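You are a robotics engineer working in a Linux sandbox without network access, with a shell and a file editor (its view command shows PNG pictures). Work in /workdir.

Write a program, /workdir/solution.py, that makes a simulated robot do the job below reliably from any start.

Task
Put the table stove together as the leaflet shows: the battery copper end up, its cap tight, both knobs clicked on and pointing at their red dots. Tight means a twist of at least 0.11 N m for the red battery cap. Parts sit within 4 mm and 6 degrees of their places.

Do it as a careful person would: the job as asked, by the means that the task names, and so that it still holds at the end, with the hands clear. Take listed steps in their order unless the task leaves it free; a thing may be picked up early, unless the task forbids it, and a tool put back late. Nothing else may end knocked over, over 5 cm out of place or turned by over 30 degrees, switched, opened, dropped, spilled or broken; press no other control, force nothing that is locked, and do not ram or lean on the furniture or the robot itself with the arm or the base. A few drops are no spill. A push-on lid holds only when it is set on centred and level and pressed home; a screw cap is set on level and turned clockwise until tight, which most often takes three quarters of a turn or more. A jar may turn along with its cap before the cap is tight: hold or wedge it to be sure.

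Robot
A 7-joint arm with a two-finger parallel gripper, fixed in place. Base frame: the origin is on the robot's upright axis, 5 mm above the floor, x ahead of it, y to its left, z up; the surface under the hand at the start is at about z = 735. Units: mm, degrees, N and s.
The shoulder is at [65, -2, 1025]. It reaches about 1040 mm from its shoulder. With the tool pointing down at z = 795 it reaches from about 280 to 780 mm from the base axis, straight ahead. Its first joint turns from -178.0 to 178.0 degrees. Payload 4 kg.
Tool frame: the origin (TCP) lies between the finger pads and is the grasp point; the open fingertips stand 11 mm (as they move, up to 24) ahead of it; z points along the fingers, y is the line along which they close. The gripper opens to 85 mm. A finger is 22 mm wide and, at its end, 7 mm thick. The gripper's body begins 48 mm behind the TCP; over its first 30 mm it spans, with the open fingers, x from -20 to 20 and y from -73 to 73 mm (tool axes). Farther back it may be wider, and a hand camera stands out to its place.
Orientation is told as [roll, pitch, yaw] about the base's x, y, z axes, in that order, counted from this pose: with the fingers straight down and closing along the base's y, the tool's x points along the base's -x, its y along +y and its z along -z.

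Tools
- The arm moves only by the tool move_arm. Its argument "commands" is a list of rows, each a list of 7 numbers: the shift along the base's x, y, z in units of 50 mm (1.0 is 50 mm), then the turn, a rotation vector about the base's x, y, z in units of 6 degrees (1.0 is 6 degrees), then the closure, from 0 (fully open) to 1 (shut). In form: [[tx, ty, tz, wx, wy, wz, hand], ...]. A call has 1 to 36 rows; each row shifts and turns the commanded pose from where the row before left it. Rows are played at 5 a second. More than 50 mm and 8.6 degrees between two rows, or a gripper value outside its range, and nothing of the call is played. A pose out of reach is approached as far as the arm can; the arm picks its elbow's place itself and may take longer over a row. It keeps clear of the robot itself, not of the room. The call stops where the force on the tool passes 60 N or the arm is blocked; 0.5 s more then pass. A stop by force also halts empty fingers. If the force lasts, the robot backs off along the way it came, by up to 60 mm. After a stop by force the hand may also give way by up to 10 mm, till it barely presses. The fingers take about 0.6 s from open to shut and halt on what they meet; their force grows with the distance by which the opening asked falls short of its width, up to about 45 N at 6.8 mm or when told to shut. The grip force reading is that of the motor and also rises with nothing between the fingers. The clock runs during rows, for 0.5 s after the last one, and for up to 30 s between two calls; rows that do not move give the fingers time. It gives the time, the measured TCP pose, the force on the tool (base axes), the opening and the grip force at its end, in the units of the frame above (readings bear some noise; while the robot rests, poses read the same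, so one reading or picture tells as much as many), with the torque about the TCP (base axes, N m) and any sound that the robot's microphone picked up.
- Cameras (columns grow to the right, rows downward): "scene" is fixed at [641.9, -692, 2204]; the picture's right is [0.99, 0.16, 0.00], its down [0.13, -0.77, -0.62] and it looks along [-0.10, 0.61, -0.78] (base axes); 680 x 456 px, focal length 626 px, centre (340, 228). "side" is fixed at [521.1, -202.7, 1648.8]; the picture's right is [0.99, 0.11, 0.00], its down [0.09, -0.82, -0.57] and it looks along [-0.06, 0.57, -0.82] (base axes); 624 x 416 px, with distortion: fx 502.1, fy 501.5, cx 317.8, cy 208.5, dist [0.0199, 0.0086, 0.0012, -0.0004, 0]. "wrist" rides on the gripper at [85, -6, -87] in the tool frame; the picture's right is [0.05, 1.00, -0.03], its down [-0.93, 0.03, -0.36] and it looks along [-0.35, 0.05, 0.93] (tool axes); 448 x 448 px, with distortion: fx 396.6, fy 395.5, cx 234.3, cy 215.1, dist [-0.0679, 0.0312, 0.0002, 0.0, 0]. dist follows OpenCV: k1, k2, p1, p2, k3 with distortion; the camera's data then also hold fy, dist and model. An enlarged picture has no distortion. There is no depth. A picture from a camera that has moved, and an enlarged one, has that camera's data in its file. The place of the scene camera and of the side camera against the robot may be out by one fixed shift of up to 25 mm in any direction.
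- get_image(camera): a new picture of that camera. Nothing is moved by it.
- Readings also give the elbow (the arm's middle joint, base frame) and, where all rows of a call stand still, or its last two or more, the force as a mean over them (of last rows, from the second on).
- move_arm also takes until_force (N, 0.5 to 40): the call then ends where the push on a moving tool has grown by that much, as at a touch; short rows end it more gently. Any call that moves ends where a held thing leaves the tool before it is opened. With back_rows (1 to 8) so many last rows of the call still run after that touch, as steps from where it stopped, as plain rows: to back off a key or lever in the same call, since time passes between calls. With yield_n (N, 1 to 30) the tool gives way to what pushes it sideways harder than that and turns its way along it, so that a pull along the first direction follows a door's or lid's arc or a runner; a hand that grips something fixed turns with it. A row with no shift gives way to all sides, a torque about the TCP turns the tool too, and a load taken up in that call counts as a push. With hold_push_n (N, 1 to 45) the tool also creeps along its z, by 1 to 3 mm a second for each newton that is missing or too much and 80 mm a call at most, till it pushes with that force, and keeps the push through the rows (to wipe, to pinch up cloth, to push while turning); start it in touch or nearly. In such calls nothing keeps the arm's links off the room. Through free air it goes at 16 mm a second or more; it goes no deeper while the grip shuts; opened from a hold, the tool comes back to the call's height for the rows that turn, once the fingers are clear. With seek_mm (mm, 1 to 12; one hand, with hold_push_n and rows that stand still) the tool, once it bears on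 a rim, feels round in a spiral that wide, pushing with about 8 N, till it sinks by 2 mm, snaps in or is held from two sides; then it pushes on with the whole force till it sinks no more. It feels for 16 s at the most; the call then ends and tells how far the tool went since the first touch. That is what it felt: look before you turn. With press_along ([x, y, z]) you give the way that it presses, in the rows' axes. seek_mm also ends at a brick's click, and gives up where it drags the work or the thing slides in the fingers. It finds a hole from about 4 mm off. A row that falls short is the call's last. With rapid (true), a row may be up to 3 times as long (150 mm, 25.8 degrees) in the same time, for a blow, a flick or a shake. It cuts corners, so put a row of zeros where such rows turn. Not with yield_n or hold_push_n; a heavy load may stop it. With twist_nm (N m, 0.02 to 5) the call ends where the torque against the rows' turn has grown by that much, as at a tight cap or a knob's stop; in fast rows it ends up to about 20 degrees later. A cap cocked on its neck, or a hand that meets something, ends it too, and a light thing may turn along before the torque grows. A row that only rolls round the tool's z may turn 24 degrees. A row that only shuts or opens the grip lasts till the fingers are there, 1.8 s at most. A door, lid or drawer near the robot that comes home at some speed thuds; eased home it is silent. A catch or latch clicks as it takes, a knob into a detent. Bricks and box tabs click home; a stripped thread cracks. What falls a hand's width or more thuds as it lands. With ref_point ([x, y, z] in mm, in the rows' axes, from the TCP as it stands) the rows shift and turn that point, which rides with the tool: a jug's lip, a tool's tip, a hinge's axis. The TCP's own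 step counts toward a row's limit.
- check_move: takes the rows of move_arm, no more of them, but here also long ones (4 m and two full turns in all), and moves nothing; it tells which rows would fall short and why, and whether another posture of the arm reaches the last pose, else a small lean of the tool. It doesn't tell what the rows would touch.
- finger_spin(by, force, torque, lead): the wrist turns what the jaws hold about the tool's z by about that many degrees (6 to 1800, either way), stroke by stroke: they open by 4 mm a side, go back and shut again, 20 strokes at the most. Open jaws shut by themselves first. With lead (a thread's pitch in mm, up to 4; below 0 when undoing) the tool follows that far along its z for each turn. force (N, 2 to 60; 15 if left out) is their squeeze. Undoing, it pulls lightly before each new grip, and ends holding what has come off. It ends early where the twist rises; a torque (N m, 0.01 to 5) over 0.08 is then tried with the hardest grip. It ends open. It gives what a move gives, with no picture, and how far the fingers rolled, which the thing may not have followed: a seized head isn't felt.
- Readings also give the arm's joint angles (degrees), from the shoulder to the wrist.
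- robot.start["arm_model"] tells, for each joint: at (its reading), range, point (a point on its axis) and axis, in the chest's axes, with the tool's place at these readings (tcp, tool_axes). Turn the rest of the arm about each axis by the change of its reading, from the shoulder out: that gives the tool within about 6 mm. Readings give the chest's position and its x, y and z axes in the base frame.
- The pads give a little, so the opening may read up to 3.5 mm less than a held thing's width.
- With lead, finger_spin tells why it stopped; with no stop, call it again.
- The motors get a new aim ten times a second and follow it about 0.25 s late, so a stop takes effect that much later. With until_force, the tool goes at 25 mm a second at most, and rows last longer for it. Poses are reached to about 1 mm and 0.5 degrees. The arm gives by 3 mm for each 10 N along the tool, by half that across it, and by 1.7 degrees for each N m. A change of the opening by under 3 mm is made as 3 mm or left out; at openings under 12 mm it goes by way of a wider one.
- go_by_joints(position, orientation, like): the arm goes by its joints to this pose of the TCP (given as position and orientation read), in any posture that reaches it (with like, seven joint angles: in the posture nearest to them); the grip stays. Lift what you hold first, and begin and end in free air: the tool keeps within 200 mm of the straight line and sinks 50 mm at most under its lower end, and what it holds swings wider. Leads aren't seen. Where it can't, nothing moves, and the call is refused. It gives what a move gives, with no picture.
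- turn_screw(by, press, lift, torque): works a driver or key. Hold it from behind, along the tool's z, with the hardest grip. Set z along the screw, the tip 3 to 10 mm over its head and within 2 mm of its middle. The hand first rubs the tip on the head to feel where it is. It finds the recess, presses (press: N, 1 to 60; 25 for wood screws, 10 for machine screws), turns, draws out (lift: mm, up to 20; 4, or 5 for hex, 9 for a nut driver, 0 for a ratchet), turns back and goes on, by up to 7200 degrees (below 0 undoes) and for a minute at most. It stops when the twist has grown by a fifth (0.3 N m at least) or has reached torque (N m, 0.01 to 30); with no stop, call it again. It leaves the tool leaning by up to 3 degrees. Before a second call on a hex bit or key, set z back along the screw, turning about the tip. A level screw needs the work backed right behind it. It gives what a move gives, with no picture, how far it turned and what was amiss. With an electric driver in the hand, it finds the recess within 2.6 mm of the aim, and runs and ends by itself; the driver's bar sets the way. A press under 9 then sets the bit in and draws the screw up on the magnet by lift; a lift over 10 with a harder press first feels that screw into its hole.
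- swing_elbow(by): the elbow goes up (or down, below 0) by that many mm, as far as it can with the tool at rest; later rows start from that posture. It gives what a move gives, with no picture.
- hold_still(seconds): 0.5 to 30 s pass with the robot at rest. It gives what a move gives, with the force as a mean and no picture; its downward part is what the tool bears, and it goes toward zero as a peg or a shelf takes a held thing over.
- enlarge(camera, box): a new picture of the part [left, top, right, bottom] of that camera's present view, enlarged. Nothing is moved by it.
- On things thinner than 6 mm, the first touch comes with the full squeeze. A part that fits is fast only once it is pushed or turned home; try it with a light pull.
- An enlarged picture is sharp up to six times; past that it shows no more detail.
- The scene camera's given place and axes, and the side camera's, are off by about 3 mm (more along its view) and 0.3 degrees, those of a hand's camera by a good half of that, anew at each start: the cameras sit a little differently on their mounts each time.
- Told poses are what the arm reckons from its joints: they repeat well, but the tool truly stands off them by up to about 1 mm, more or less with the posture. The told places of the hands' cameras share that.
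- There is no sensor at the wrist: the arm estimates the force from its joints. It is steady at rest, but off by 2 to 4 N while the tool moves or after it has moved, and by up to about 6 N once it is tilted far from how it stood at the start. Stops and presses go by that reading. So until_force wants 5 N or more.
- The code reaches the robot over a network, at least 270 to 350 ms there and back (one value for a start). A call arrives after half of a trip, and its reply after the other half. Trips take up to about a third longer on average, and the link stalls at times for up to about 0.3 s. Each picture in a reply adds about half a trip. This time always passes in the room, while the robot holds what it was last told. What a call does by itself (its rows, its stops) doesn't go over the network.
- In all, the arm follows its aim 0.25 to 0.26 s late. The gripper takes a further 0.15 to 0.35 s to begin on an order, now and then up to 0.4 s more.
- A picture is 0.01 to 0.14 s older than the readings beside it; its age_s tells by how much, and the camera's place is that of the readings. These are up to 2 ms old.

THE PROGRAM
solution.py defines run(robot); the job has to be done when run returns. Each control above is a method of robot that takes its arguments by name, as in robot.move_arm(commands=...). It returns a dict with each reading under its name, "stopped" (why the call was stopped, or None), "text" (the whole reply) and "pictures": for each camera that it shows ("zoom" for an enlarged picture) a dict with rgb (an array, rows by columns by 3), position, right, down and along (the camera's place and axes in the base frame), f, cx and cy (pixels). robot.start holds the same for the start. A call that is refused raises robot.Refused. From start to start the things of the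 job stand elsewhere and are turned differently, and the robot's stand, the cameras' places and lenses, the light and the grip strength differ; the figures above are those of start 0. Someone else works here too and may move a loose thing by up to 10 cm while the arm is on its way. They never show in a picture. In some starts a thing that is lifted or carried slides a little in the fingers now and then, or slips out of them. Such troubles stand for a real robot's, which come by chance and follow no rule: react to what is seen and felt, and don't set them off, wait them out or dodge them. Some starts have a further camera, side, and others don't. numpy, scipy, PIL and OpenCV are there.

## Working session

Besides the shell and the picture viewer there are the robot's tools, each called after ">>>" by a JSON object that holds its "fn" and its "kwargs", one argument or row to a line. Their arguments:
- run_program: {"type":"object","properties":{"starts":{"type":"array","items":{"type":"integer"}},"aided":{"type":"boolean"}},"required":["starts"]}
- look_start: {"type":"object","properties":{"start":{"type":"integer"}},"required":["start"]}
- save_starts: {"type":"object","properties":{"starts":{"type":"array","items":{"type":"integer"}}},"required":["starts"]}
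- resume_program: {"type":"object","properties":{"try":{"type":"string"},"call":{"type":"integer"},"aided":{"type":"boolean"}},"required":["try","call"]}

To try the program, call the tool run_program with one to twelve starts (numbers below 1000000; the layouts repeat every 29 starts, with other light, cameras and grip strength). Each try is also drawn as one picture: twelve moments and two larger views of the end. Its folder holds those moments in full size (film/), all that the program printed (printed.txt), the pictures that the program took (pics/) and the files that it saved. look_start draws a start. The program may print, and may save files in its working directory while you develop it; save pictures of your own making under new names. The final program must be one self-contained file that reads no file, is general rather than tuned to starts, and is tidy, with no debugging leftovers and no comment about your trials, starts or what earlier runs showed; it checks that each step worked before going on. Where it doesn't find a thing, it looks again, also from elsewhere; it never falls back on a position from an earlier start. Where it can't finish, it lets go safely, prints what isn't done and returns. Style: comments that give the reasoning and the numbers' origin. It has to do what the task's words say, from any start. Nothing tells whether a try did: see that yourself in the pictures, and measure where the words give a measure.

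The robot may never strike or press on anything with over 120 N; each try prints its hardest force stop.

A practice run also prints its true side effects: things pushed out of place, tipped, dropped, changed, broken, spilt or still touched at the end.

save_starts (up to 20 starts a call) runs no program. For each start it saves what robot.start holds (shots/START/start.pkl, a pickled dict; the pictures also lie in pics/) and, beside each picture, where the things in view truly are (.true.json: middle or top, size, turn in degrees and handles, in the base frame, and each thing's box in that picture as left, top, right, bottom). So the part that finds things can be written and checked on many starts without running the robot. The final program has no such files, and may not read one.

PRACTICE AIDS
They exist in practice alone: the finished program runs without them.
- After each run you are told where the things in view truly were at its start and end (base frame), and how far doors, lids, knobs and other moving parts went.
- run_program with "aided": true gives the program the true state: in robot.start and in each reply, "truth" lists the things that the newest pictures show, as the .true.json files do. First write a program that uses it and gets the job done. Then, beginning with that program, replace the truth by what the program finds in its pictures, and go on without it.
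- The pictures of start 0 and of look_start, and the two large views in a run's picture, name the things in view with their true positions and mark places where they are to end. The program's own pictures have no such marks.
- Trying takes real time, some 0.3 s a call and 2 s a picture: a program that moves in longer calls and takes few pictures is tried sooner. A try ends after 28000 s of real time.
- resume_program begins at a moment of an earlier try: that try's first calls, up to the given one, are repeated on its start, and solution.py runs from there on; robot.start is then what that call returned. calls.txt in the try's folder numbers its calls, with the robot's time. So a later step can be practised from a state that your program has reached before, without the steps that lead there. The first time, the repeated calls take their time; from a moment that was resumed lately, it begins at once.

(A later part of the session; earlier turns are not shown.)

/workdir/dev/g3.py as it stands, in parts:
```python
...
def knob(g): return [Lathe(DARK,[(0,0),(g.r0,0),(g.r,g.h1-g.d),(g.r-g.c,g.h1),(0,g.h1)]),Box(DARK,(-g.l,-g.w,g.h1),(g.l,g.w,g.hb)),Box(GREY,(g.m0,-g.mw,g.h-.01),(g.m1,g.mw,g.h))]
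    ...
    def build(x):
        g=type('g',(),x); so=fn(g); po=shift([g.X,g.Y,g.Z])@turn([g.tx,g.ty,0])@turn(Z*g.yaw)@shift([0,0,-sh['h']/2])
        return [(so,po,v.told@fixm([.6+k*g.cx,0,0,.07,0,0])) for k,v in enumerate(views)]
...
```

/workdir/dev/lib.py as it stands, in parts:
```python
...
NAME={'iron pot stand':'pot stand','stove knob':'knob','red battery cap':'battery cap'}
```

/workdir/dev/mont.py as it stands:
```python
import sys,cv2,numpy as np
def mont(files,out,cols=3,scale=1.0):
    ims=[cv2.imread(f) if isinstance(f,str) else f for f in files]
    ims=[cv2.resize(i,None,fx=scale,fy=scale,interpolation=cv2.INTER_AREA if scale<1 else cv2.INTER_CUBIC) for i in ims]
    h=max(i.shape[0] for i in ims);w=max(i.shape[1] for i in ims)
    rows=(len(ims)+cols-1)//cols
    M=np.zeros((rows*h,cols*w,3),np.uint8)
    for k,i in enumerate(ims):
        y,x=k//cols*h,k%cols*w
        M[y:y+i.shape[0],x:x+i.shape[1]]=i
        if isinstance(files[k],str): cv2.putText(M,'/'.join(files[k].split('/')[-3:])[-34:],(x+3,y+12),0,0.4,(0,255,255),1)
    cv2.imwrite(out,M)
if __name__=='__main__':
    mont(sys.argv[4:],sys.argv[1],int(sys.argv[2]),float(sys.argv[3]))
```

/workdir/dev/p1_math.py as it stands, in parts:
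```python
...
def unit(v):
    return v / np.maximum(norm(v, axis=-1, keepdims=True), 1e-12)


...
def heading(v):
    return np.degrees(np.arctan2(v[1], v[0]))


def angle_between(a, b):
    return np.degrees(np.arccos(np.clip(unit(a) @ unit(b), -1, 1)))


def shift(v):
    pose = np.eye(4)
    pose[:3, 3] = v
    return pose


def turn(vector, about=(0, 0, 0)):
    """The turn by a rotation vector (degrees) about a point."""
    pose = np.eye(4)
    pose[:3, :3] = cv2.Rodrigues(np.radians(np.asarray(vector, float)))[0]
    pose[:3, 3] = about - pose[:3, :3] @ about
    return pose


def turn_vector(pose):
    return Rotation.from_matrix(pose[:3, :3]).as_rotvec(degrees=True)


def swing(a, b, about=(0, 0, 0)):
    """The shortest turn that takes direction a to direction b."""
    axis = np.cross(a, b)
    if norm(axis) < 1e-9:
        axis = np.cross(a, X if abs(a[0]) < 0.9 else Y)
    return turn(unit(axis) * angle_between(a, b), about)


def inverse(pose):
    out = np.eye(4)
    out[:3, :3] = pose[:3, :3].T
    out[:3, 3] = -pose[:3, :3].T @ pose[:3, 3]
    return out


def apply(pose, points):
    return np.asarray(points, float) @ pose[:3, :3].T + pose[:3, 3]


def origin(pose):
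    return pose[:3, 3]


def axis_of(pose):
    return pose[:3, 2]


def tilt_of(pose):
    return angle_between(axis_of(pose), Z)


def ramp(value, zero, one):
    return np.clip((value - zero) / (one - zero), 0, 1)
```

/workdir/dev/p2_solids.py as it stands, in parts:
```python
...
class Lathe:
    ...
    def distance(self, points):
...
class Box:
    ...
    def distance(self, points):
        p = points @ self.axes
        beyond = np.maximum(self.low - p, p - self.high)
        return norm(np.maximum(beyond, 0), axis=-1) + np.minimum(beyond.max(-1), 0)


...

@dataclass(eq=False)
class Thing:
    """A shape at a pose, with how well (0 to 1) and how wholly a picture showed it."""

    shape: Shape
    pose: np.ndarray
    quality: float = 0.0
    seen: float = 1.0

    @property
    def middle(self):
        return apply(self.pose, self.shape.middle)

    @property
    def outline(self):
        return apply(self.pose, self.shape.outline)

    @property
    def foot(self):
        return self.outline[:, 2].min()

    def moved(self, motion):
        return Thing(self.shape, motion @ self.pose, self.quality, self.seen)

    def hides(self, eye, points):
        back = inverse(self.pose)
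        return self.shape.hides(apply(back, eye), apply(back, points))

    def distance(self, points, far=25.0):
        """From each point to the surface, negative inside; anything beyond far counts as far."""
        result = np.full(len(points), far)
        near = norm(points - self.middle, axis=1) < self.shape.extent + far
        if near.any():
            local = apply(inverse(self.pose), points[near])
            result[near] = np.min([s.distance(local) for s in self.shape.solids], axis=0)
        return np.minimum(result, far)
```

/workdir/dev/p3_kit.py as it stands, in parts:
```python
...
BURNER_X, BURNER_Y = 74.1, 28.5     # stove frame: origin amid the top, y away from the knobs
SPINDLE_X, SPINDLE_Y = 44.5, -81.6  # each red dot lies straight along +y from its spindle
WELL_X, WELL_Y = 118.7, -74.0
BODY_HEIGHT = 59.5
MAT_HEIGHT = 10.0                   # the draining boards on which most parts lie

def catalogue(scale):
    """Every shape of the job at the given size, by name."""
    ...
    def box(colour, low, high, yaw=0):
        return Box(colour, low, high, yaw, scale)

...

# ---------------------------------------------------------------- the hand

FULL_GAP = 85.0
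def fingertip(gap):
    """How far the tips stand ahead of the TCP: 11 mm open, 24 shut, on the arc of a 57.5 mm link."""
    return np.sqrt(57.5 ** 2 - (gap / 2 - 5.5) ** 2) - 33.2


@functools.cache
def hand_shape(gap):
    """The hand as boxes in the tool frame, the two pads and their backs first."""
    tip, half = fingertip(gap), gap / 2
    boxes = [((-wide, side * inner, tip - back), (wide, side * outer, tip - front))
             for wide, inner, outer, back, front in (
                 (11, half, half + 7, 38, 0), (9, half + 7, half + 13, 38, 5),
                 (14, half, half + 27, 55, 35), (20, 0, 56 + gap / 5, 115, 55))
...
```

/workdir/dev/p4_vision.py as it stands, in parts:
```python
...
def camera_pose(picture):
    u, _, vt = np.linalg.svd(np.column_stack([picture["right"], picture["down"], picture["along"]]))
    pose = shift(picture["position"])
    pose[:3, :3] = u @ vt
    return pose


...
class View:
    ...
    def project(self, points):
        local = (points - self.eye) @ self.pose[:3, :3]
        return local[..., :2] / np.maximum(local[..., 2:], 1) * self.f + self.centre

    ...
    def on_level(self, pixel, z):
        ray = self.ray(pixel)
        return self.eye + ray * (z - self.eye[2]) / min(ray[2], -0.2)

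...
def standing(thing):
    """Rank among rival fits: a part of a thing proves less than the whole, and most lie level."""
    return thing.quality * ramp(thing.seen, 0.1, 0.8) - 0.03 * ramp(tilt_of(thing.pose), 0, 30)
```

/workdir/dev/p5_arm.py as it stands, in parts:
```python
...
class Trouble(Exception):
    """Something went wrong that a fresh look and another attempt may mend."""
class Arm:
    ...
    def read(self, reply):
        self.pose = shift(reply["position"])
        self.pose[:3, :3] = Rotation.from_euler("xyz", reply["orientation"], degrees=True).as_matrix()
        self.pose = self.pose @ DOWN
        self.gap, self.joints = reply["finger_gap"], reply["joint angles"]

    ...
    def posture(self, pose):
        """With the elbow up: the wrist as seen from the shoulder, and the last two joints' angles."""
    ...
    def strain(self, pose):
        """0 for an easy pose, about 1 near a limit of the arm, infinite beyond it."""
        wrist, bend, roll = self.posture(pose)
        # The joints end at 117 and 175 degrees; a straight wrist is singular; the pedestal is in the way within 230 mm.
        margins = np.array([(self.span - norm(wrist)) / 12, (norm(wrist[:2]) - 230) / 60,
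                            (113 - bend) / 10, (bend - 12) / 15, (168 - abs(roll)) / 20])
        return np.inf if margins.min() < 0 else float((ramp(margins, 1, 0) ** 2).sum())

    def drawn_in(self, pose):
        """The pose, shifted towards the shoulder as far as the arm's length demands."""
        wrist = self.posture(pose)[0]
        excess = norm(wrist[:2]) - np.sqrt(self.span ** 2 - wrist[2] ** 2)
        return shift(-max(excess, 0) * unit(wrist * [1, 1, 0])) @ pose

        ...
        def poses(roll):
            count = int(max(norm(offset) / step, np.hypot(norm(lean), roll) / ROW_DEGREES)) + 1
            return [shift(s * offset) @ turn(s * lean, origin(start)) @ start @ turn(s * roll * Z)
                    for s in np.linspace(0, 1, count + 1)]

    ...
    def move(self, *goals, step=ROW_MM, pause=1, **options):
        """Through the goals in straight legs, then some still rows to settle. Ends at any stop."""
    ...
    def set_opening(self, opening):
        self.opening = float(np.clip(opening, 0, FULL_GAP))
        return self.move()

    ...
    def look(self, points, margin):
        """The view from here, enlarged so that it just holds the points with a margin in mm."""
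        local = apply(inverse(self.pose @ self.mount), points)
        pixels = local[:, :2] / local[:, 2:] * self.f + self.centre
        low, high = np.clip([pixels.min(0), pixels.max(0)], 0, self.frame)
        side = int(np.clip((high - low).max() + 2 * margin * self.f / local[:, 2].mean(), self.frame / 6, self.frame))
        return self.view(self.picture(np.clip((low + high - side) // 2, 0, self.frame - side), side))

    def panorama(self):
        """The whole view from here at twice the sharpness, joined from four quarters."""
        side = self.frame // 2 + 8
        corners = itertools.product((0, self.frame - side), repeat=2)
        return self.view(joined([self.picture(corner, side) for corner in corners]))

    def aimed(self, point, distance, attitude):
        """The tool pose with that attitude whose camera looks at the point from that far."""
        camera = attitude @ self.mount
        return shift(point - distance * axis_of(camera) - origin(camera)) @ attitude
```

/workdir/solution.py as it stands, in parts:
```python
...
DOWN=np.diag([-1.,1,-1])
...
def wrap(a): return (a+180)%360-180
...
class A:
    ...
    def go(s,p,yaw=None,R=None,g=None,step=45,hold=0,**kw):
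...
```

```bash
cd /workdir/dev && python3 - <<'E'
s=open('p3_kit.py').read()
s=s.replace('''# ---------------------------------------------------------------- the hand
''','''@dataclass
class Hold:
    """A way to grip a part."""

    tool: np.ndarray    # the tool's axes at the middle of the contact, in the part's frame
    width: float
    bite: float         # how far the fingertips may reach past that middle
    period: int = 15    # the hold recurs this often round the part
    cost: float = 0.0


def holds(shape, scale):
    def across(z, bite, cost=0.0):
        return Hold(shift(z * scale * Z) @ DOWN, 2 * shape.radius, bite, cost=cost)

    # The bowl is too wide for the jaws and is taken by its wall, which slants by 20 degrees.
    wall = shift(scale * np.array([0, 46.3, 10.5])) @ turn(-20 * X) @ DOWN
    prong = turn(45 * Z) @ shift(scale * np.array([49, 0, 47])) @ DOWN
    bar = shift(18 * scale * Z) @ turn(90 * Z) @ DOWN
    return {
        "bowl": [Hold(wall @ turn(roll * Z), 3, 5) for roll in (0, 180)],
        # With the stand's middle on the camera's side, all of it shows while it is held.
        "stand": [Hold(prong, 5, 12, 90), Hold(prong @ turn(180 * Z), 5, 12, 90, cost=1.5)],
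        "head": [across(7, 4.5)],
        "ring": [across(6, 3.5)],
        "lid": [across(9.5, 4)],
        "knob": [Hold(bar, 11.1 * scale, 4, 180), across(6, 3.5, cost=1.5)],
        "battery": [across(41, 5)],
        "cap": [across(12, 5)],
    }[shape.name.split()[-1]]


@dataclass(frozen=True)
class Seat:
    """A place on the stove for one shape."""

    name: str
    x: float
    y: float
    z: float = 0.0
    mate: "Seat" = None     # what the part is centred on
    entry: float = 0.0      # how far above its place the part first meets that mate


def burner(size, x):
    boss = Seat("boss", x, BURNER_Y)
    bowl = Seat("drip bowl", x, BURNER_Y, 0, boss, 9.5)
    head = Seat(f"{size} burner head", x, BURNER_Y, 9.5, boss, 11.4)
    ring = Seat(f"{size} flame ring", x, BURNER_Y, 23.1, head, 4.8)
    lid = Seat(f"{size} burner lid", x, BURNER_Y, 28.4, ring, 6.1)
    return [boss, bowl, head, ring, lid, Seat("pot stand", x, BURNER_Y, 0, bowl, 14.2)]


BURNERS = burner("large", -BURNER_X), burner("small", BURNER_X)
WELL = Seat("well", WELL_X, WELL_Y)
KNOBS = [Seat("knob", x, SPINDLE_Y, 1, Seat("spindle", x, SPINDLE_Y), 10.4) for x in (-SPINDLE_X, SPINDLE_X)]
BATTERY = Seat("battery", WELL_X, WELL_Y, -30, WELL, 41.5)
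CAP = Seat("battery cap", WELL_X, WELL_Y, 1, WELL, 18)
# The leaflet's order: bowls, heads, rings, lids and stands in pairs, then knobs, battery and cap.
STEPS = [*itertools.chain(*zip(BURNERS[0][1:], BURNERS[1][1:])), *KNOBS, BATTERY, CAP]


# ---------------------------------------------------------------- the hand
''')
open('p3_kit.py','w').write(s)
E
cat > p6_bench.py <<'E'
# ---------------------------------------------------------------- the table

PROVEN = 0.42       # fits to the real thing stand at 0.5 to 1, chance fits under 0.4
LEANING = (0, 14, 28)   # a part that lies on the edge of a draining board leans by up to 35 degrees
TOPPLED = {"knob": (127, 180), "battery": (90, 180), "battery cap": (90, 180), "pot stand": (110, 180)}


class Table:
    """Knows what is where on the table, and finds out by looking."""

    def __init__(self, arm):
        self.arm = arm
        self.level, self.scale, self.kit = 735.0, 1.0, catalogue(1.0)   # nominal until the stove is measured
        self.stove = None
        self.loose, self.fitted, self.bumps = [], [], []
        self.held = None    # the part in the hand, in the tool's frame
        # The scene camera is trained on the work, which tells on which side of the robot it is.
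        scene = camera_pose(arm.robot.start["pictures"]["scene"])
        aim = origin(scene) + axis_of(scene) * (self.level - origin(scene)[2]) / axis_of(scene)[2]
        self.bearing = heading(aim - arm.shoulder)
        self.sweeps = 0

    def at(self, seat):
        """The thing as it is when in that seat."""
        return Thing(self.kit[seat.name], self.stove @ shift(self.scale * np.array([seat.x, seat.y, seat.z])))

    def things(self):
        if self.stove is None:
            return []
        fixed = [Seat("body", 0, 0), BURNERS[0][0], BURNERS[1][0], WELL, *(knob.mate for knob in KNOBS)]
        return [*map(self.at, fixed + self.fitted), *self.loose, *self.bumps]

    def crowding(self, pose, gap, but=None):
        """0 where the hand has a centimetre of room, rising to infinite where it would touch."""
        hand = Thing(hand_shape(round(gap)), pose)
        corners = apply(pose, hand_corners(round(gap)))
        room = min(min(hand.distance(thing.outline[::2]).min(), thing.distance(corners).min())
                   for thing in self.things() if thing is not but)
        return np.inf if room < 1 else 3 * ramp(room, 10, 1) ** 2

    def travel(self, goal):
        """To the goal, just over whatever stands near the way, so that nothing can fall far."""
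        outline = hand_corners(round(min(self.arm.opening, self.arm.gap)))
        if self.held:
            outline = np.vstack([outline, self.held.outline])
        way = np.linspace(origin(self.arm.pose), origin(goal), 30)
        tops = [thing.outline[:, 2].max() for thing in self.things()
                if norm((way - thing.middle)[:, :2], axis=1).min() < thing.shape.extent + 220]
        self.arm.travel(goal, outline, max([self.level + 70, *tops]) + 18)

    def vantages(self, points, distance):
        """Tool poses of one attitude that look at each of the points from above."""
        sideways = unit(np.cross(np.mean(points, axis=0) - self.arm.shoulder, Z))
        choices = [[self.arm.aimed(point, distance, turn(lean * sideways) @ turn(yaw * Z) @ DOWN) for point in points]
                   for lean in (0, 15, 30, 45) for yaw in range(0, 360, 15)]
        return min(choices, key=lambda poses: max(map(self.awkwardness, poses))
                   + abs(self.arm.posture(poses[0])[2] - self.arm.joints[6]) / 400)

    def awkwardness(self, pose):
        return self.arm.strain(pose) + (angle_between(axis_of(pose), -Z) / 30) ** 2

    def sweep(self):
        """Four overlapping views straight down on the arc of the table that the arm can reach."""
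        sides = np.array([-45, -15, 15, 45]) + (0, 15, -15)[self.sweeps % 3]
        self.sweeps += 1
        if wrap(heading(origin(self.arm.pose) - self.arm.shoulder) - self.bearing) > 0:
            sides = sides[::-1]
        camera = shift([620, 0, self.level + 540]) @ turn(90 * Z) @ DOWN
        views = []
        for side in sides:
            around = shift(self.arm.shoulder * [1, 1, 0]) @ turn((self.bearing + side) * Z)
            self.travel(around @ camera @ inverse(self.arm.mount))
            views.append(self.arm.panorama())
        return views

    def survey(self):
        views = self.sweep()
        self.find_stove(views)
        self.measure_stove()
        self.list_parts(views)

    def landmarks(self):
        """The three seats that show where the stove is: the top of each burner and of the well."""
        tops = [[boss, *(seat for seat in stack if seat in self.fitted)][-1] for boss, _, *stack, _ in BURNERS]
        return [*tops, CAP if CAP in self.fitted else WELL]

    def find_stove(self, views):
        """Takes the pair of burners that lie the right distance apart and have the well beside them."""
        *burners, well = self.landmarks()
        top = self.level + BODY_HEIGHT * self.scale
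        sightings = [[thing for view in views for thing in search(view, self.kit[seat.name], top + seat.z, [0])
                      if abs(thing.foot - top - seat.z) < 35] for seat in burners]
        best = 0
        for large, small in itertools.product(*sightings):
            line = origin(small.pose) - origin(large.pose)
            if abs(norm(line[:2]) / (2 * BURNER_X) - 1) > 0.1:
                continue
            middle = (origin(large.pose) + origin(small.pose) - (burners[0].z + burners[1].z) * Z) / 2
            stove = shift(middle) @ turn(heading(line) * Z) @ shift(-BURNER_Y * Y)
            third = Thing(self.kit[well.name], stove @ shift(self.scale * np.array([well.x, well.y, well.z])))
            proof = standing(large) * standing(small) * max(standing(fit(view, third, 5, 1)) for view in views)
            if proof > best:
                best, self.stove = proof, stove
        if best < 0.35 ** 3:
            self.stove = None
            raise Trouble("the stove wasn't found")

    def measure_stove(self):
        """Close looks at the landmarks. The arm's own travel between them gives the stove's size."""
        seats = self.landmarks()
        views, marks = [], []
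        for seat, pose in zip(seats, self.vantages([self.at(seat).middle for seat in seats], 190)):
            rough = self.at(seat)
            self.travel(pose)
            views.append(self.arm.look(rough.outline, 25))
            marks += search(views[-1], rough.shape, rough.foot, [0], places=2)[:1] or [rough]
        plan = np.array([complex(seat.x, seat.y) for seat in seats])
        for _ in range(3):
            marks = [fit(view, Thing(self.kit[seat.name], shift(origin(mark.pose))), (5, 5, 10), 0.2)
                     for seat, view, mark in zip(seats, views, marks)]
            top = np.mean([mark.foot - seat.z * self.scale for seat, mark in zip(seats[:2], marks)])
            found = np.array([complex(*view.on_level(view.project(mark.middle), top + seat.z * self.scale
                                                     + mark.shape.middle[2])[:2])
                              for seat, view, mark in zip(seats, views, marks)])
            factor, middle = np.polyfit(plan, found, 1)
            if abs(factor * plan + middle - found).max() > 3 or abs(abs(factor) - 1) > 0.1:
                self.stove = None
                raise Trouble("the stove isn't where it seemed to be")
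            if not self.fitted:
                self.scale, self.kit = abs(factor), catalogue(abs(factor))
        self.stove = shift([middle.real, middle.imag, top]) @ turn(np.angle(factor, deg=True) * Z)
        self.level = top - BODY_HEIGHT * self.scale

    def may_lie(self, thing, slack):
        """Whether a loose part can be there: on the table, a board or the stove, and inside nothing."""
        if any(norm(thing.middle - self.at(seat).middle) < 20 for seat in self.fitted):
            return False
        body = self.at(Seat("body", 0, 0))
        if body.distance(thing.outline).min() < -slack:
            return False
        over_stove = body.distance(thing.outline * [1, 1, 0] + (self.level + 30) * Z).min() < 0
        return -slack < thing.foot - self.level < slack + (2 * BODY_HEIGHT if over_stove else MAT_HEIGHT)

    def list_parts(self, views):
        """Shares out the sightings, the best first, so that no two parts claim one place."""
        wanted = [seat.name for seat in STEPS if seat not in self.fitted]
        self.loose = []
        for toppled in (False, True):
            sightings = [thing for name in set(wanted) for view in views for thing in search(
                view, self.kit[name], self.level + MAT_HEIGHT / 2,
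                (*LEANING, *TOPPLED.get(name, [180])) if toppled else [0],
                lambda thing: thing.foot < self.level + 30 and self.may_lie(thing, 18))]
            for thing in sorted(sightings, key=standing, reverse=True):
                apart = all(norm((thing.middle - other.middle)[:2]) > 0.7 * (thing.shape.radius + other.shape.radius)
                            for other in self.loose)
                if thing.shape.name in wanted and apart and standing(thing) > (0.3 if toppled else PROVEN):
                    wanted.remove(thing.shape.name)
                    self.loose.append(thing)

    def settled(self, view, thing):
        """A part that is nearly level at the height of the table or of a board is exactly so."""
        if tilt_of(thing.pose) > np.clip(np.degrees(2 / thing.shape.radius), 2, 8):
            return thing
        thing = thing.moved(swing(axis_of(thing.pose), Z, thing.middle))
        rise = min(self.level - thing.foot, self.level + MAT_HEIGHT * self.scale - thing.foot, key=abs)
        sight = thing.middle - view.eye
        return thing.moved(shift(sight * rise / sight[2])) if abs(rise) < 5 else thing

    def inspect(self, name, place):
        """The loose part of that name within some 13 cm of the place, measured from near by; or None."""
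        shape = self.kit[name]
        self.travel(self.vantages([place], 270)[0])
        wide = self.arm.look(place[None], 200)
        levels = [self.level + MAT_HEIGHT / 2, origin(self.stove)[2] + 10]
        for tilts, level in itertools.product((LEANING, TOPPLED.get(name, [180])), levels):
            roughs = search(wide, shape, level, tilts, lambda thing: self.may_lie(thing, 12), places=3)
            for rough in (rough for rough in roughs if standing(rough) > 0.3):
                near = self.arm.look(rough.outline, 12)
                found = search(near, shape, rough.foot, (*LEANING, *TOPPLED.get(name, [180])),
                               lambda thing: self.may_lie(thing, 8), places=1)
                best = max([*found, fit(near, rough, (3, 3, 6), 6)], key=standing)
                if standing(best) > PROVEN and self.may_lie(best, 8):
                    return self.settled(near, best)
        return None

    def locate(self, seat):
        """The nearest loose part for the seat. If none is where it was last seen, all is surveyed anew."""
        for _ in range(2):
            leads = [thing for thing in self.loose if thing.shape.name == seat.name]
            for lead in sorted(leads, key=lambda thing: norm(thing.middle - self.at(seat).middle)):
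                part = self.inspect(seat.name, lead.middle)
                self.loose.remove(lead)
                if part:
                    self.loose = [thing for thing in self.loose if norm(thing.middle - part.middle) > 12] + [part]
                    return part
            self.survey()
        raise Trouble(f"the {seat.name} wasn't found")


E
cat > p7_job.py <<'E'
# ---------------------------------------------------------------- choosing a grip

SIDE_ROOM = 6.0     # between each pad and the part on the way in: twice the error of a close look
TIP_ROOM = 2.2      # under the fingertips
STANDOFF = 45.0     # from here the last look is taken; the fingers are still above every low part


@dataclass
class Grip:
    tool: np.ndarray    # in the part's frame
    width: float
    cost: float

    @property
    def opening(self):
        return min(self.width + 2 * SIDE_ROOM, FULL_GAP)


def grips(table, part):
    """Every way in which the arm can take the part as it lies, the best first."""
    found = []
    for hold in holds(part.shape, table.scale):
        # Shutting brings the fingertips forward, and the pads give by 3 mm.
        corners = np.hstack([hand_corners(round(gap)) for gap in (hold.width - 3, hold.width + 2 * SIDE_ROOM)])
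        corners = corners.reshape(-1, 3)
        room = np.where(corners[:, 2] > -20, TIP_ROOM, MAT_HEIGHT + 8)
        for yaw, lean in itertools.product(range(0, 360, hold.period), range(-180, 180, 6)):
            # A leaning pad takes the part nearer to its lower corner.
            tool = turn(yaw * Z) @ hold.tool @ turn(lean * Y)
            slope = (part.pose @ tool)[2, :3]
            if slope[2] > -0.45:
                continue
            tool = tool @ shift([np.clip(14 * slope[0], -5, 5), 0, hold.bite - fingertip(hold.width - 3)])
            short = (room + part.foot - apply(part.pose @ tool, corners)[:, 2]).max() / -slope[2]
            if tilt_of(part.pose) < 45 and tool[2, 2] < -0.3:
                short = max(short, (TIP_ROOM - apply(tool, corners)[:, 2]).max() / -tool[2, 2])
            if short < hold.bite + 1:
                tool = tool @ shift(-max(short, 0) * Z)
                cost = hold.cost + table.awkwardness(part.pose @ tool) / 2 + abs(lean) / 60 + max(short, 0) / 5
                found.append(Grip(tool, hold.width, cost))
    return sorted((grip for grip in found if grip.cost < np.inf), key=lambda grip: grip.cost)


def best_transfer(table, part, goals):
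    """The grip and goal pose of least cost that leave the hand room at both ends; or None.

    goals gives, for a grip, the poses in which the part may end, each with a cost."""
    arm, options = table.arm, []
    for grip in grips(table, part):
        roll = arm.posture(part.pose @ grip.tool)[2]
        for goal, cost in goals(grip):
            rolling = abs(roll - arm.joints[6]) + abs(arm.posture(goal @ grip.tool)[2] - roll)
            options.append((grip.cost + cost + table.awkwardness(goal @ grip.tool) + rolling / 600, grip, goal))
    best, least, crowding = None, np.inf, {}
    for cost, grip, goal in sorted(options, key=lambda option: option[0]):
        if cost >= least:
            break
        if id(grip) not in crowding:
            crowding[id(grip)] = table.crowding(part.pose @ grip.tool, grip.opening, part)
        cost += crowding[id(grip)]
        if cost < least and (cost := cost + table.crowding(shift(8 * Z) @ goal @ grip.tool, grip.opening, part) / 3) < least:
            best, least = (grip, goal), cost
    return best


# ---------------------------------------------------------------- the job

class Fitter:
    """Carries out the leaflet's steps."""

    def __init__(self, robot):
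        self.arm = Arm(robot)
        self.table = Table(self.arm)

    def plan(self, part, seat):
        place = self.table.at(seat).pose
        yaws = range(0, 360, part.shape.period or 30)
        return best_transfer(self.table, part, lambda grip: [(place @ turn(yaw * Z), 0) for yaw in yaws])

    def pick(self, part, grip):
        arm, table = self.arm, self.table
        arm.opening = grip.opening
        table.travel(part.pose @ grip.tool @ shift(-STANDOFF * Z))
        view = arm.look(part.outline, 8)
        seen = table.settled(view, fit(view, part, 3, 4))
        if seen.quality < max(0.6 * part.quality, 0.3):
            raise Trouble(f"the {part.shape.name} has moved")
        pose = seen.pose @ grip.tool
        arm.move(pose @ shift(-(STANDOFF - 10) * Z), pose, until_force=TOUCH)
        short = norm(origin(arm.pose) - origin(pose))
        if short > 2.5:
            raise Trouble(f"the fingers met something {short:.0f} mm short of the {part.shape.name}")
        arm.set_opening(0)
        if not -4.5 < arm.gap - grip.width < 2.5:
            arm.set_opening(grip.opening)
            raise Trouble(f"the fingers missed the {part.shape.name}")
        table.loose.remove(part)
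        table.held = Thing(part.shape, inverse(grip.tool), seen.quality)
        arm.go(arm.drawn_in(shift(20 * Z) @ arm.pose), step=10, pause=0)

    def line_up(self, seat, goal):
        """Brings the held part over its seat. Seen in one picture with its mate, the camera's errors cancel."""
        arm, table = self.arm, self.table
        mate = table.at(seat.mate)
        over_mate = inverse(mate.pose) @ goal
        table.travel(shift((seat.entry + STANDOFF) * Z) @ goal @ inverse(table.held.pose))
        for doubt, height in ((2.5, 14), (0.7, 6)):
            part = table.held.moved(arm.pose)
            view = arm.look(np.vstack([part.outline, mate.outline]), 6)
            part = fit(view, part, doubt, 2 * doubt)
            mate = fit(view, mate, doubt, 0.2, [part])
            table.held = part.moved(inverse(arm.pose))
            goal = shift(origin(mate.pose @ over_mate) - origin(goal)) @ goal
            arm.go(shift((seat.entry + height) * Z) @ goal @ inverse(table.held.pose), step=12)
        return goal @ inverse(table.held.pose)

    def do(self, seat):
        arm, table = self.arm, self.table
        part = table.locate(seat)
        grip, goal = self.plan(part, seat)
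        self.pick(part, grip)
        pose = self.line_up(seat, goal)
        arm.move(shift((seat.entry + 3) * Z) @ pose, shift(-(4 if seat not in (BATTERY, CAP) else 12) * Z) @ pose, step=2, until_force=TOUCH)
        print("left", origin(arm.pose) - origin(pose))
        if seat in KNOBS:
            for n in (12, 20, 30, 45):
                arm.move(pause=6, hold_push_n=n)
                print("left", origin(arm.pose) - origin(pose))
        if seat is CAP:
            return
        arm.set_opening(grip.opening)
        table.held = None
        arm.go(arm.pose @ shift(-STANDOFF * Z))
        seen = fit(arm.look(table.at(seat).outline, 8), table.at(seat), 3, 4)
        print("seated", origin(seen.pose) - origin(table.at(seat).pose), tilt_of(seen.pose))
        table.fitted.append(seat)


def run(robot):
    fitter = Fitter(robot)
    fitter.table.survey()
    for seat in STEPS:
        fitter.do(seat)
E
python3 - <<'E'
s=open('/workdir/dev/p3_kit.py').read()
s=s.replace('''@functools.cache
def finger_shape''','''@functools.cache
def hand_corners(gap):
    return np.vstack([box.corners() for box in hand_shape(gap).solids])


@functools.cache
def finger_shape''').replace("MAT_HEIGHT = 10.0 ","MAT_HEIGHT = 9.5  ")
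open('/workdir/dev/p3_kit.py','w').write(s)
E
cat > hooks.py <<'E'


# ======================= DEV HOOKS
import pickle, sys, time, traceback
np.set_printoptions(precision=1, suppress=True, linewidth=200)
_LOG = dict(views=[], fits=[], calls=[]); _S = dict(n=0, truth=[], depth=0, t=0)
_NAME = {'iron pot stand': 'pot stand', 'stove knob': 'knob', 'red battery cap': 'battery cap'}
_call = Arm.call
def _hcall(self, control, **a):
    _S['n'] += 1
    r = _call(self, control, **a)
    if r.get('truth'): _S['truth'] = r['truth']
    if control != 'enlarge':
        _S['t'] = r.get('time_s', 0)
        extra = {k: v for k, v in r.items() if k not in _KEYS and 'allow' not in k}
        opts = {k: v for k, v in a.items() if k != 'commands'}
        print(f"   #{_S['n']} {r.get('time_s')} {control[:6]} n{len(a.get('commands', []))} {opts or ''} p{r.get('position')} o{r.get('orientation')} F{r.get('force')} T{r.get('torque')} g{r.get('finger_gap')}/{r.get('gripper_force')} j{np.round(self.joints).astype(int)[[2, 5, 6]]} {r['stopped'] or ''} {extra or ''}")
    return r
_KEYS = ['stopped', 'text', 'time_s', 'position', 'orientation', 'force', 'torque', 'finger_gap', 'gripper_force', 'joint angles', 'elbow', 'chest position', 'chest axes', 'pictures', 'arm_model', 'truth']
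Arm.call = _hcall
_view = Arm.view
def _hview(self, picture):
    v = _view(self, picture); v.no = len(_LOG['views'])
    _LOG['views'].append(dict(png=cv2.imencode('.png', v.rgb)[1], pose=v.pose, f=v.f, centre=v.centre, tool=self.pose, gap=self.gap, call=_S['n'], truth=_S['truth']))
    return v
Arm.view = _hview
def _say(tag, view, prior, t):
    tr = [x for x in _S['truth'] if _NAME.get(x['name'], x['name']) == t.shape.name]
    e = ''
    if tr:
        x = min(tr, key=lambda x: norm(t.middle - x['centre'])); e = f"err{t.middle - x['centre']} truetilt {x['tilt']}"
    d = '' if prior is None else f"d{t.middle - prior.middle} {turn_vector(t.pose @ inverse(prior.pose))}"
    print(f"  v{view.no} {tag} {t.shape.name} q{t.quality:.2f} s{t.seen:.2f} at{t.middle} tilt {tilt_of(t.pose):.1f} {d} {e}")
    _LOG['fits'].append(dict(view=view.no, tag=tag, name=t.shape.name, pose=t.pose, prior=None if prior is None else prior.pose, q=t.quality, h=t.shape.height))
_fit = fit
def fit(view, thing, *a, **k):
    t = _fit(view, thing, *a, **k)
    f = sys._getframe(1)
    while f.f_code.co_name.startswith('<'): f = f.f_back
    if not _S['depth'] and f.f_code.co_name != 'find_stove': _say(f.f_code.co_name, view, thing, t)
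    return t
_search = search
def search(view, *a, **k):
    _S['depth'] += 1
    try: found = _search(view, *a, **k)
    finally: _S['depth'] -= 1
    if view.size[0] < 500:
        for t in found[:2]: _say('search', view, None, t)
    return found
def _wrap(cls, name, after=None):
    if not hasattr(cls, name): return
    f = getattr(cls, name)
    def g(self, *a, **k):
        t0 = time.process_time()
        print(f"> {name}", *[getattr(x, 'name', '') for x in a[:1]], f"#{_S['n']}")
        r = f(self, *a, **k)
        if after: after(self, r, time.process_time() - t0, *a)
        return r
    setattr(cls, name, g)
_wrap(Table, 'find_stove', lambda s, r, t, *a: print('  stove', origin(s.stove), round(heading(s.stove[:, 0]), 1), f'{t:.1f}s'))
_wrap(Table, 'measure_stove', lambda s, r, t, *a: print('  stove', origin(s.stove), round(heading(s.stove[:, 0]), 1), 'scale %.4f level %.1f' % (s.scale, s.level), [x for x in _S['truth'] if x['name'] == 'table stove']))
_wrap(Table, 'list_parts', lambda s, r, t, *a: print(f'  {len(s.loose)} parts {t:.1f}s', [(x.shape.name, x.middle.round().tolist(), round(float(x.quality), 2), round(tilt_of(x.pose))) for x in s.loose]))
_wrap(Fitter, 'plan', lambda s, r, t, part, *a: print(f'  plan {t:.1f}s', r and ('cost %.2f' % r[0].cost, 'width %.1f' % r[0].width, 'lean pick %.0f drop %.0f' % (180 - tilt_of(part.pose @ r[0].tool), 180 - tilt_of(r[1] @ r[0].tool)), origin(r[0].tool))))
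_wrap(Fitter, 'do')
_run = run
def run(robot):
    try:
        globals().get('experiment', _run)(robot)
    except Exception:
        print(traceback.format_exc())
    pickle.dump(_LOG, open('log.pkl', 'wb'))
    print('\n' * 12, f"END calls {_S['n']} t {_S['t']} cpu {time.process_time():.0f}")
E
cat > build.sh <<'E'
#!/bin/bash
# build.sh [final | experiment file]
cd /workdir/dev
cat p[0-9]_*.py > ../solution.py
if [ "$1" != final ]; then cat hooks.py $1 >> ../solution.py; fi
python3 -m py_compile ../solution.py && wc -l ../solution.py
E
chmod +x build.sh; ./build.sh
cat > fake.py <<'E'
# offline smoke test of planner on truth
from lib import *
def table_from_truth(s):
    class R: pass
    r=R(); r.start=pickle.load(open(f'/workdir/shots/{s}/start.pkl','rb'))
    d=json.load(open(f'/workdir/shots/{s}/pics/000_scene.true.json')); T=d if isinstance(d,list) else d.get('things',d)
    F=Fitter(r); t=F.table; st=T[0]; t.scale=st['size'][0]/306; t.kit=catalogue(t.scale); t.level=st['foot_top_z'][0]
    t.stove=shift([*st['centre'][:2],t.level+59.5*t.scale])@turn(Z*st['yaw'])
    for x in T[1:]:
        n=NAME.get(x['name'],x['name'])
        if n in t.kit: t.loose.append(Thing(t.kit[n],shift(x['centre'])@turn(Z*x['yaw'])@shift(-t.kit[n].middle),.8))
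    return F
if __name__=='__main__':
  for s in map(int,sys.argv[1:]):
    F=table_from_truth(s); t=F.table; out=[]; t0=time.time()
    for seat in STEPS:
        c=[p for p in t.loose if p.shape.name==seat.name]
        if not c: out.append('-'); t.fitted.append(seat); continue
        part=min(c,key=lambda p:norm(p.middle-t.at(seat).middle))
        v=t.vantages([part.middle],270)[0]
        r=F.plan(part,seat)
        out.append(seat.name.split()[-1]+(' NONE' if r is None else ' %.1f %.0f/%.0f'%(r[0].cost,180-tilt_of(part.pose@r[0].tool),180-tilt_of(r[1]@r[0].tool)))+('' if t.awkwardness(v)<9 else ' NOVIEW'))
        t.loose.remove(part); t.fitted.append(seat)
    print(s,' | '.join(out),'%.0fs'%(time.time()-t0))
E
export OMP_NUM_THREADS=1 OPENBLAS_NUM_THREADS=1; python3 fake.py 0 2 28
```

```text
1239 ../solution.py
0 bowl 0.6 20/20 | bowl 0.6 20/20 | head 0.6 12/12 | head 0.3 6/6 | ring 0.0 0/0 | ring 0.0 0/0 | lid 0.0 0/0 | lid 0.0 0/0 | stand 0.0 0/0 | stand 0.3 12/12 | knob 0.0 0/0 | knob 0.0 0/0 | battery 0.0 0/0 | cap 0.0 0/0 5s
2 bowl 0.5 20/20 | bowl 0.5 20/20 | head 0.8 12/12 | head 0.4 6/6 | ring 0.0 0/0 | ring 0.0 0/0 | lid 0.0 0/0 | lid 0.0 0/0 | stand 0.6 18/18 | stand 0.2 6/6 | knob 0.0 0/0 | knob 0.0 0/0 | battery 0.0 0/0 | cap 0.0 0/0 5s
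28 bowl 0.5 20/20 | bowl 0.5 20/20 | head 0.0 0/0 | head 0.0 0/0 | ring 0.0 0/0 | ring 0.0 0/0 | lid 0.7 24/24 | lid 0.1 6/6 | stand 0.5 18/18 | stand 0.4 12/12 | knob 0.0 0/0 | knob 0.0 0/0 | battery 0.1 6/6 | cap 0.1 6/6 4s
```

>>> {"fn": "run_program", "kwargs": {
  "starts": [0],
  "aided": true
}}

```text
start 0: the program ran to its end; ended at 419 s after 229 calls; force stops 0; side effects: none; picture: runs/007_start0/film.png
truly, at the start (base frame, mm): table stove middle [391.0, 444.0, 775.0], turned -42.0 degrees; drip bowl middle [2.0, 669.0, 751.0], turned -124.0 degrees; large burner head middle [321.0, 735.0, 744.0], turned -135.0 degrees; large flame ring middle [219.0, 573.0, 750.0], turned -161.0 degrees; large burner lid middle [115.0, 548.0, 751.0], turned -47.0 degrees; iron pot stand middle [171.0, 742.0, 772.0], turned 111.0 degrees; drip bowl middle [699.0, 192.0, 751.0], turned -109.0 degrees; small burner head middle [654.0, 443.0, 749.0], turned 157.0 degrees; small flame ring middle [581.0, 329.0, 750.0], turned 68.0 degrees; small burner lid middle [564.0, 246.0, 751.0], turned -76.0 degrees; iron pot stand middle [793.0, 336.0, 769.0], turned -44.0 degrees; battery middle [496.0, 167.0, 768.0], turned -118.0 degrees; stove knob middle [156.0, 425.0, 747.0], turned 130.0 degrees; stove knob middle [447.0, 203.0, 756.0], turned -161.0 degrees; red battery cap middle [609.0, 101.0, 755.0], turned 139.0 degrees; green draining board middle [136.0, 631.0, 739.0], turned -45.0 degrees
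truly, at the end (base frame, mm): table stove middle [391.0, 445.0, 775.0], turned -42.0 degrees; drip bowl middle [355.0, 516.0, 801.0], turned -166.0 degrees; large burner head middle [355.0, 516.0, 813.0], turned -147.0 degrees; large flame ring middle [356.0, 516.0, 823.0], turned -173.0 degrees; large burner lid middle [356.0, 516.0, 830.0], turned -60.0 degrees; iron pot stand middle [354.0, 516.0, 822.0], turned 48.0 degrees; drip bowl middle [466.0, 416.0, 801.0], turned -90.0 degrees; small burner head middle [466.0, 416.0, 813.0], turned 178.0 degrees; small flame ring middle [467.0, 416.0, 823.0], turned 87.0 degrees; small burner lid middle [467.0, 416.0, 830.0], turned -57.0 degrees; iron pot stand middle [465.0, 416.0, 822.0], turned -42.0 degrees; battery middle [496.0, 167.0, 768.0], turned -118.0 degrees; stove knob middle [303.0, 414.0, 807.0], turned -41.0 degrees; stove knob middle [447.0, 203.0, 756.0], turned -161.0 degrees; red battery cap middle [609.0, 101.0, 755.0], turned 139.0 degrees; green draining board middle [136.0, 631.0, 739.0], turned -45.0 degrees
300.7 411.7 796.6] tilt 0.1 d[-0.1 -0.2  0.1] [-0.  0.  0.] 
   #222 404.6 move_a n2  p[301.5, 412.0, 846.0] o[-0.5, 0.2, -131.5] F[0.3, -0.9, 0.8] T[0.15, 0.02, -0.02] g11.8/44.3 j[17 48  2]  
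   #223 406.7 move_a n12 {'until_force': 7.0} p[300.6, 410.8, 842.1] o[-0.1, -0.1, -131.5] F[0.2, -0.7, 0.9] T[0.09, -0.02, 0.04] g11.8/44.7 j[17 48  1] stopped in row 6: the force on the tool changed by as much as was asked; the commanded pose now lies on the row's line, as far along as the tool got {'stopped in row 6': "the force on the tool changed by as much as was asked; the commanded pose now lies on the row's line, as far along as the tool got"}
left [-0.6 -0.6 12.4]
   #224 408.8 move_a n6 {'hold_push_n': 12} p[300.6, 410.7, 842.1] o[-0.1, 0.0, -131.5] F[-1.5, -3.8, 12.2] T[0.04, 0.0, 0.04] g11.8/44.2 j[17 48  1]  {'mean force': [-1.32, -3.46, 11.03]}
left [-0.6 -0.7 12.4]
   #225 410.9 move_a n6 {'hold_push_n': 20} p[300.6, 410.7, 842.1] o[-0.2, 0.1, -131.5] F[-2.5, -5.8, 19.9] T[0.0, 0.03, 0.04] g11.8/44.6 j[17 48  1]  {'mean force': [-2.39, -5.51, 18.88]}
left [-0.6 -0.7 12.4]
   #226 413.1 move_a n6 {'hold_push_n': 30} p[301.8, 412.3, 831.6] o[-0.2, -0.1, -131.4] F[-3.3, -4.7, 26.4] T[-0.31, -0.04, 0.09] g11.8/44.6 j[17 47  2]  {'mean force': [-2.61, -4.91, 22.1], 'heard': 'snap'}
left [0.6 0.9 1.9]
   #227 415.2 move_a n6 {'hold_push_n': 45} p[301.8, 412.3, 831.4] o[-0.3, 0.2, -131.5] F[-6.6, -10.0, 45.5] T[-0.4, -0.01, 0.09] g11.8/44.9 j[17 46  2]  {'mean force': [-6.24, -9.51, 43.02]}
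left [0.6 0.9 1.7]
   #228 417.4 move_a n1  p[301.8, 412.3, 831.3] o[-0.2, 0.1, -131.5] F[-1.1, 0.4, 0.5] T[-0.09, -0.17, 0.09] g23.2/0.1 j[16 46  1]  {'mean force': [-1.35, 0.29, 0.43]}
   #229 418.9 move_a n3  p[300.4, 410.3, 852.8] o[-0.2, 0.0, -131.4] F[-0.1, -1.4, 0.3] T[0.22, -0.1, -0.04] g23.2/0.1 j[17 50  1]  
Traceback (most recent call last):
  File "solution.py", line 1235, in run
    globals().get('experiment', _run)(robot)
    ~~~~~~~~~~~~~~~~~~~~~~~~~~~~~~~~~^^^^^^^
  File "solution.py", line 1167, in run
    fitter.do(seat)
    ~~~~~~~~~^^^^^^
  File "solution.py", line 1223, in g
    r = f(self, *a, **k)
  File "solution.py", line 1157, in do
    arm.go(arm.pose @ shift(-STANDOFF * Z))
    ~~~~~~^^^^^^^^^^^^^^^^^^^^^^^^^^^^^^^^^
  File "solution.py", line 782, in go
    raise Trouble(f"the arm fell short of its goal ({stopped or 'out of reach'})")
<run_path>.Trouble: the arm fell short of its goal (out of reach)













 END calls 229 t 418.9 cpu 31
```

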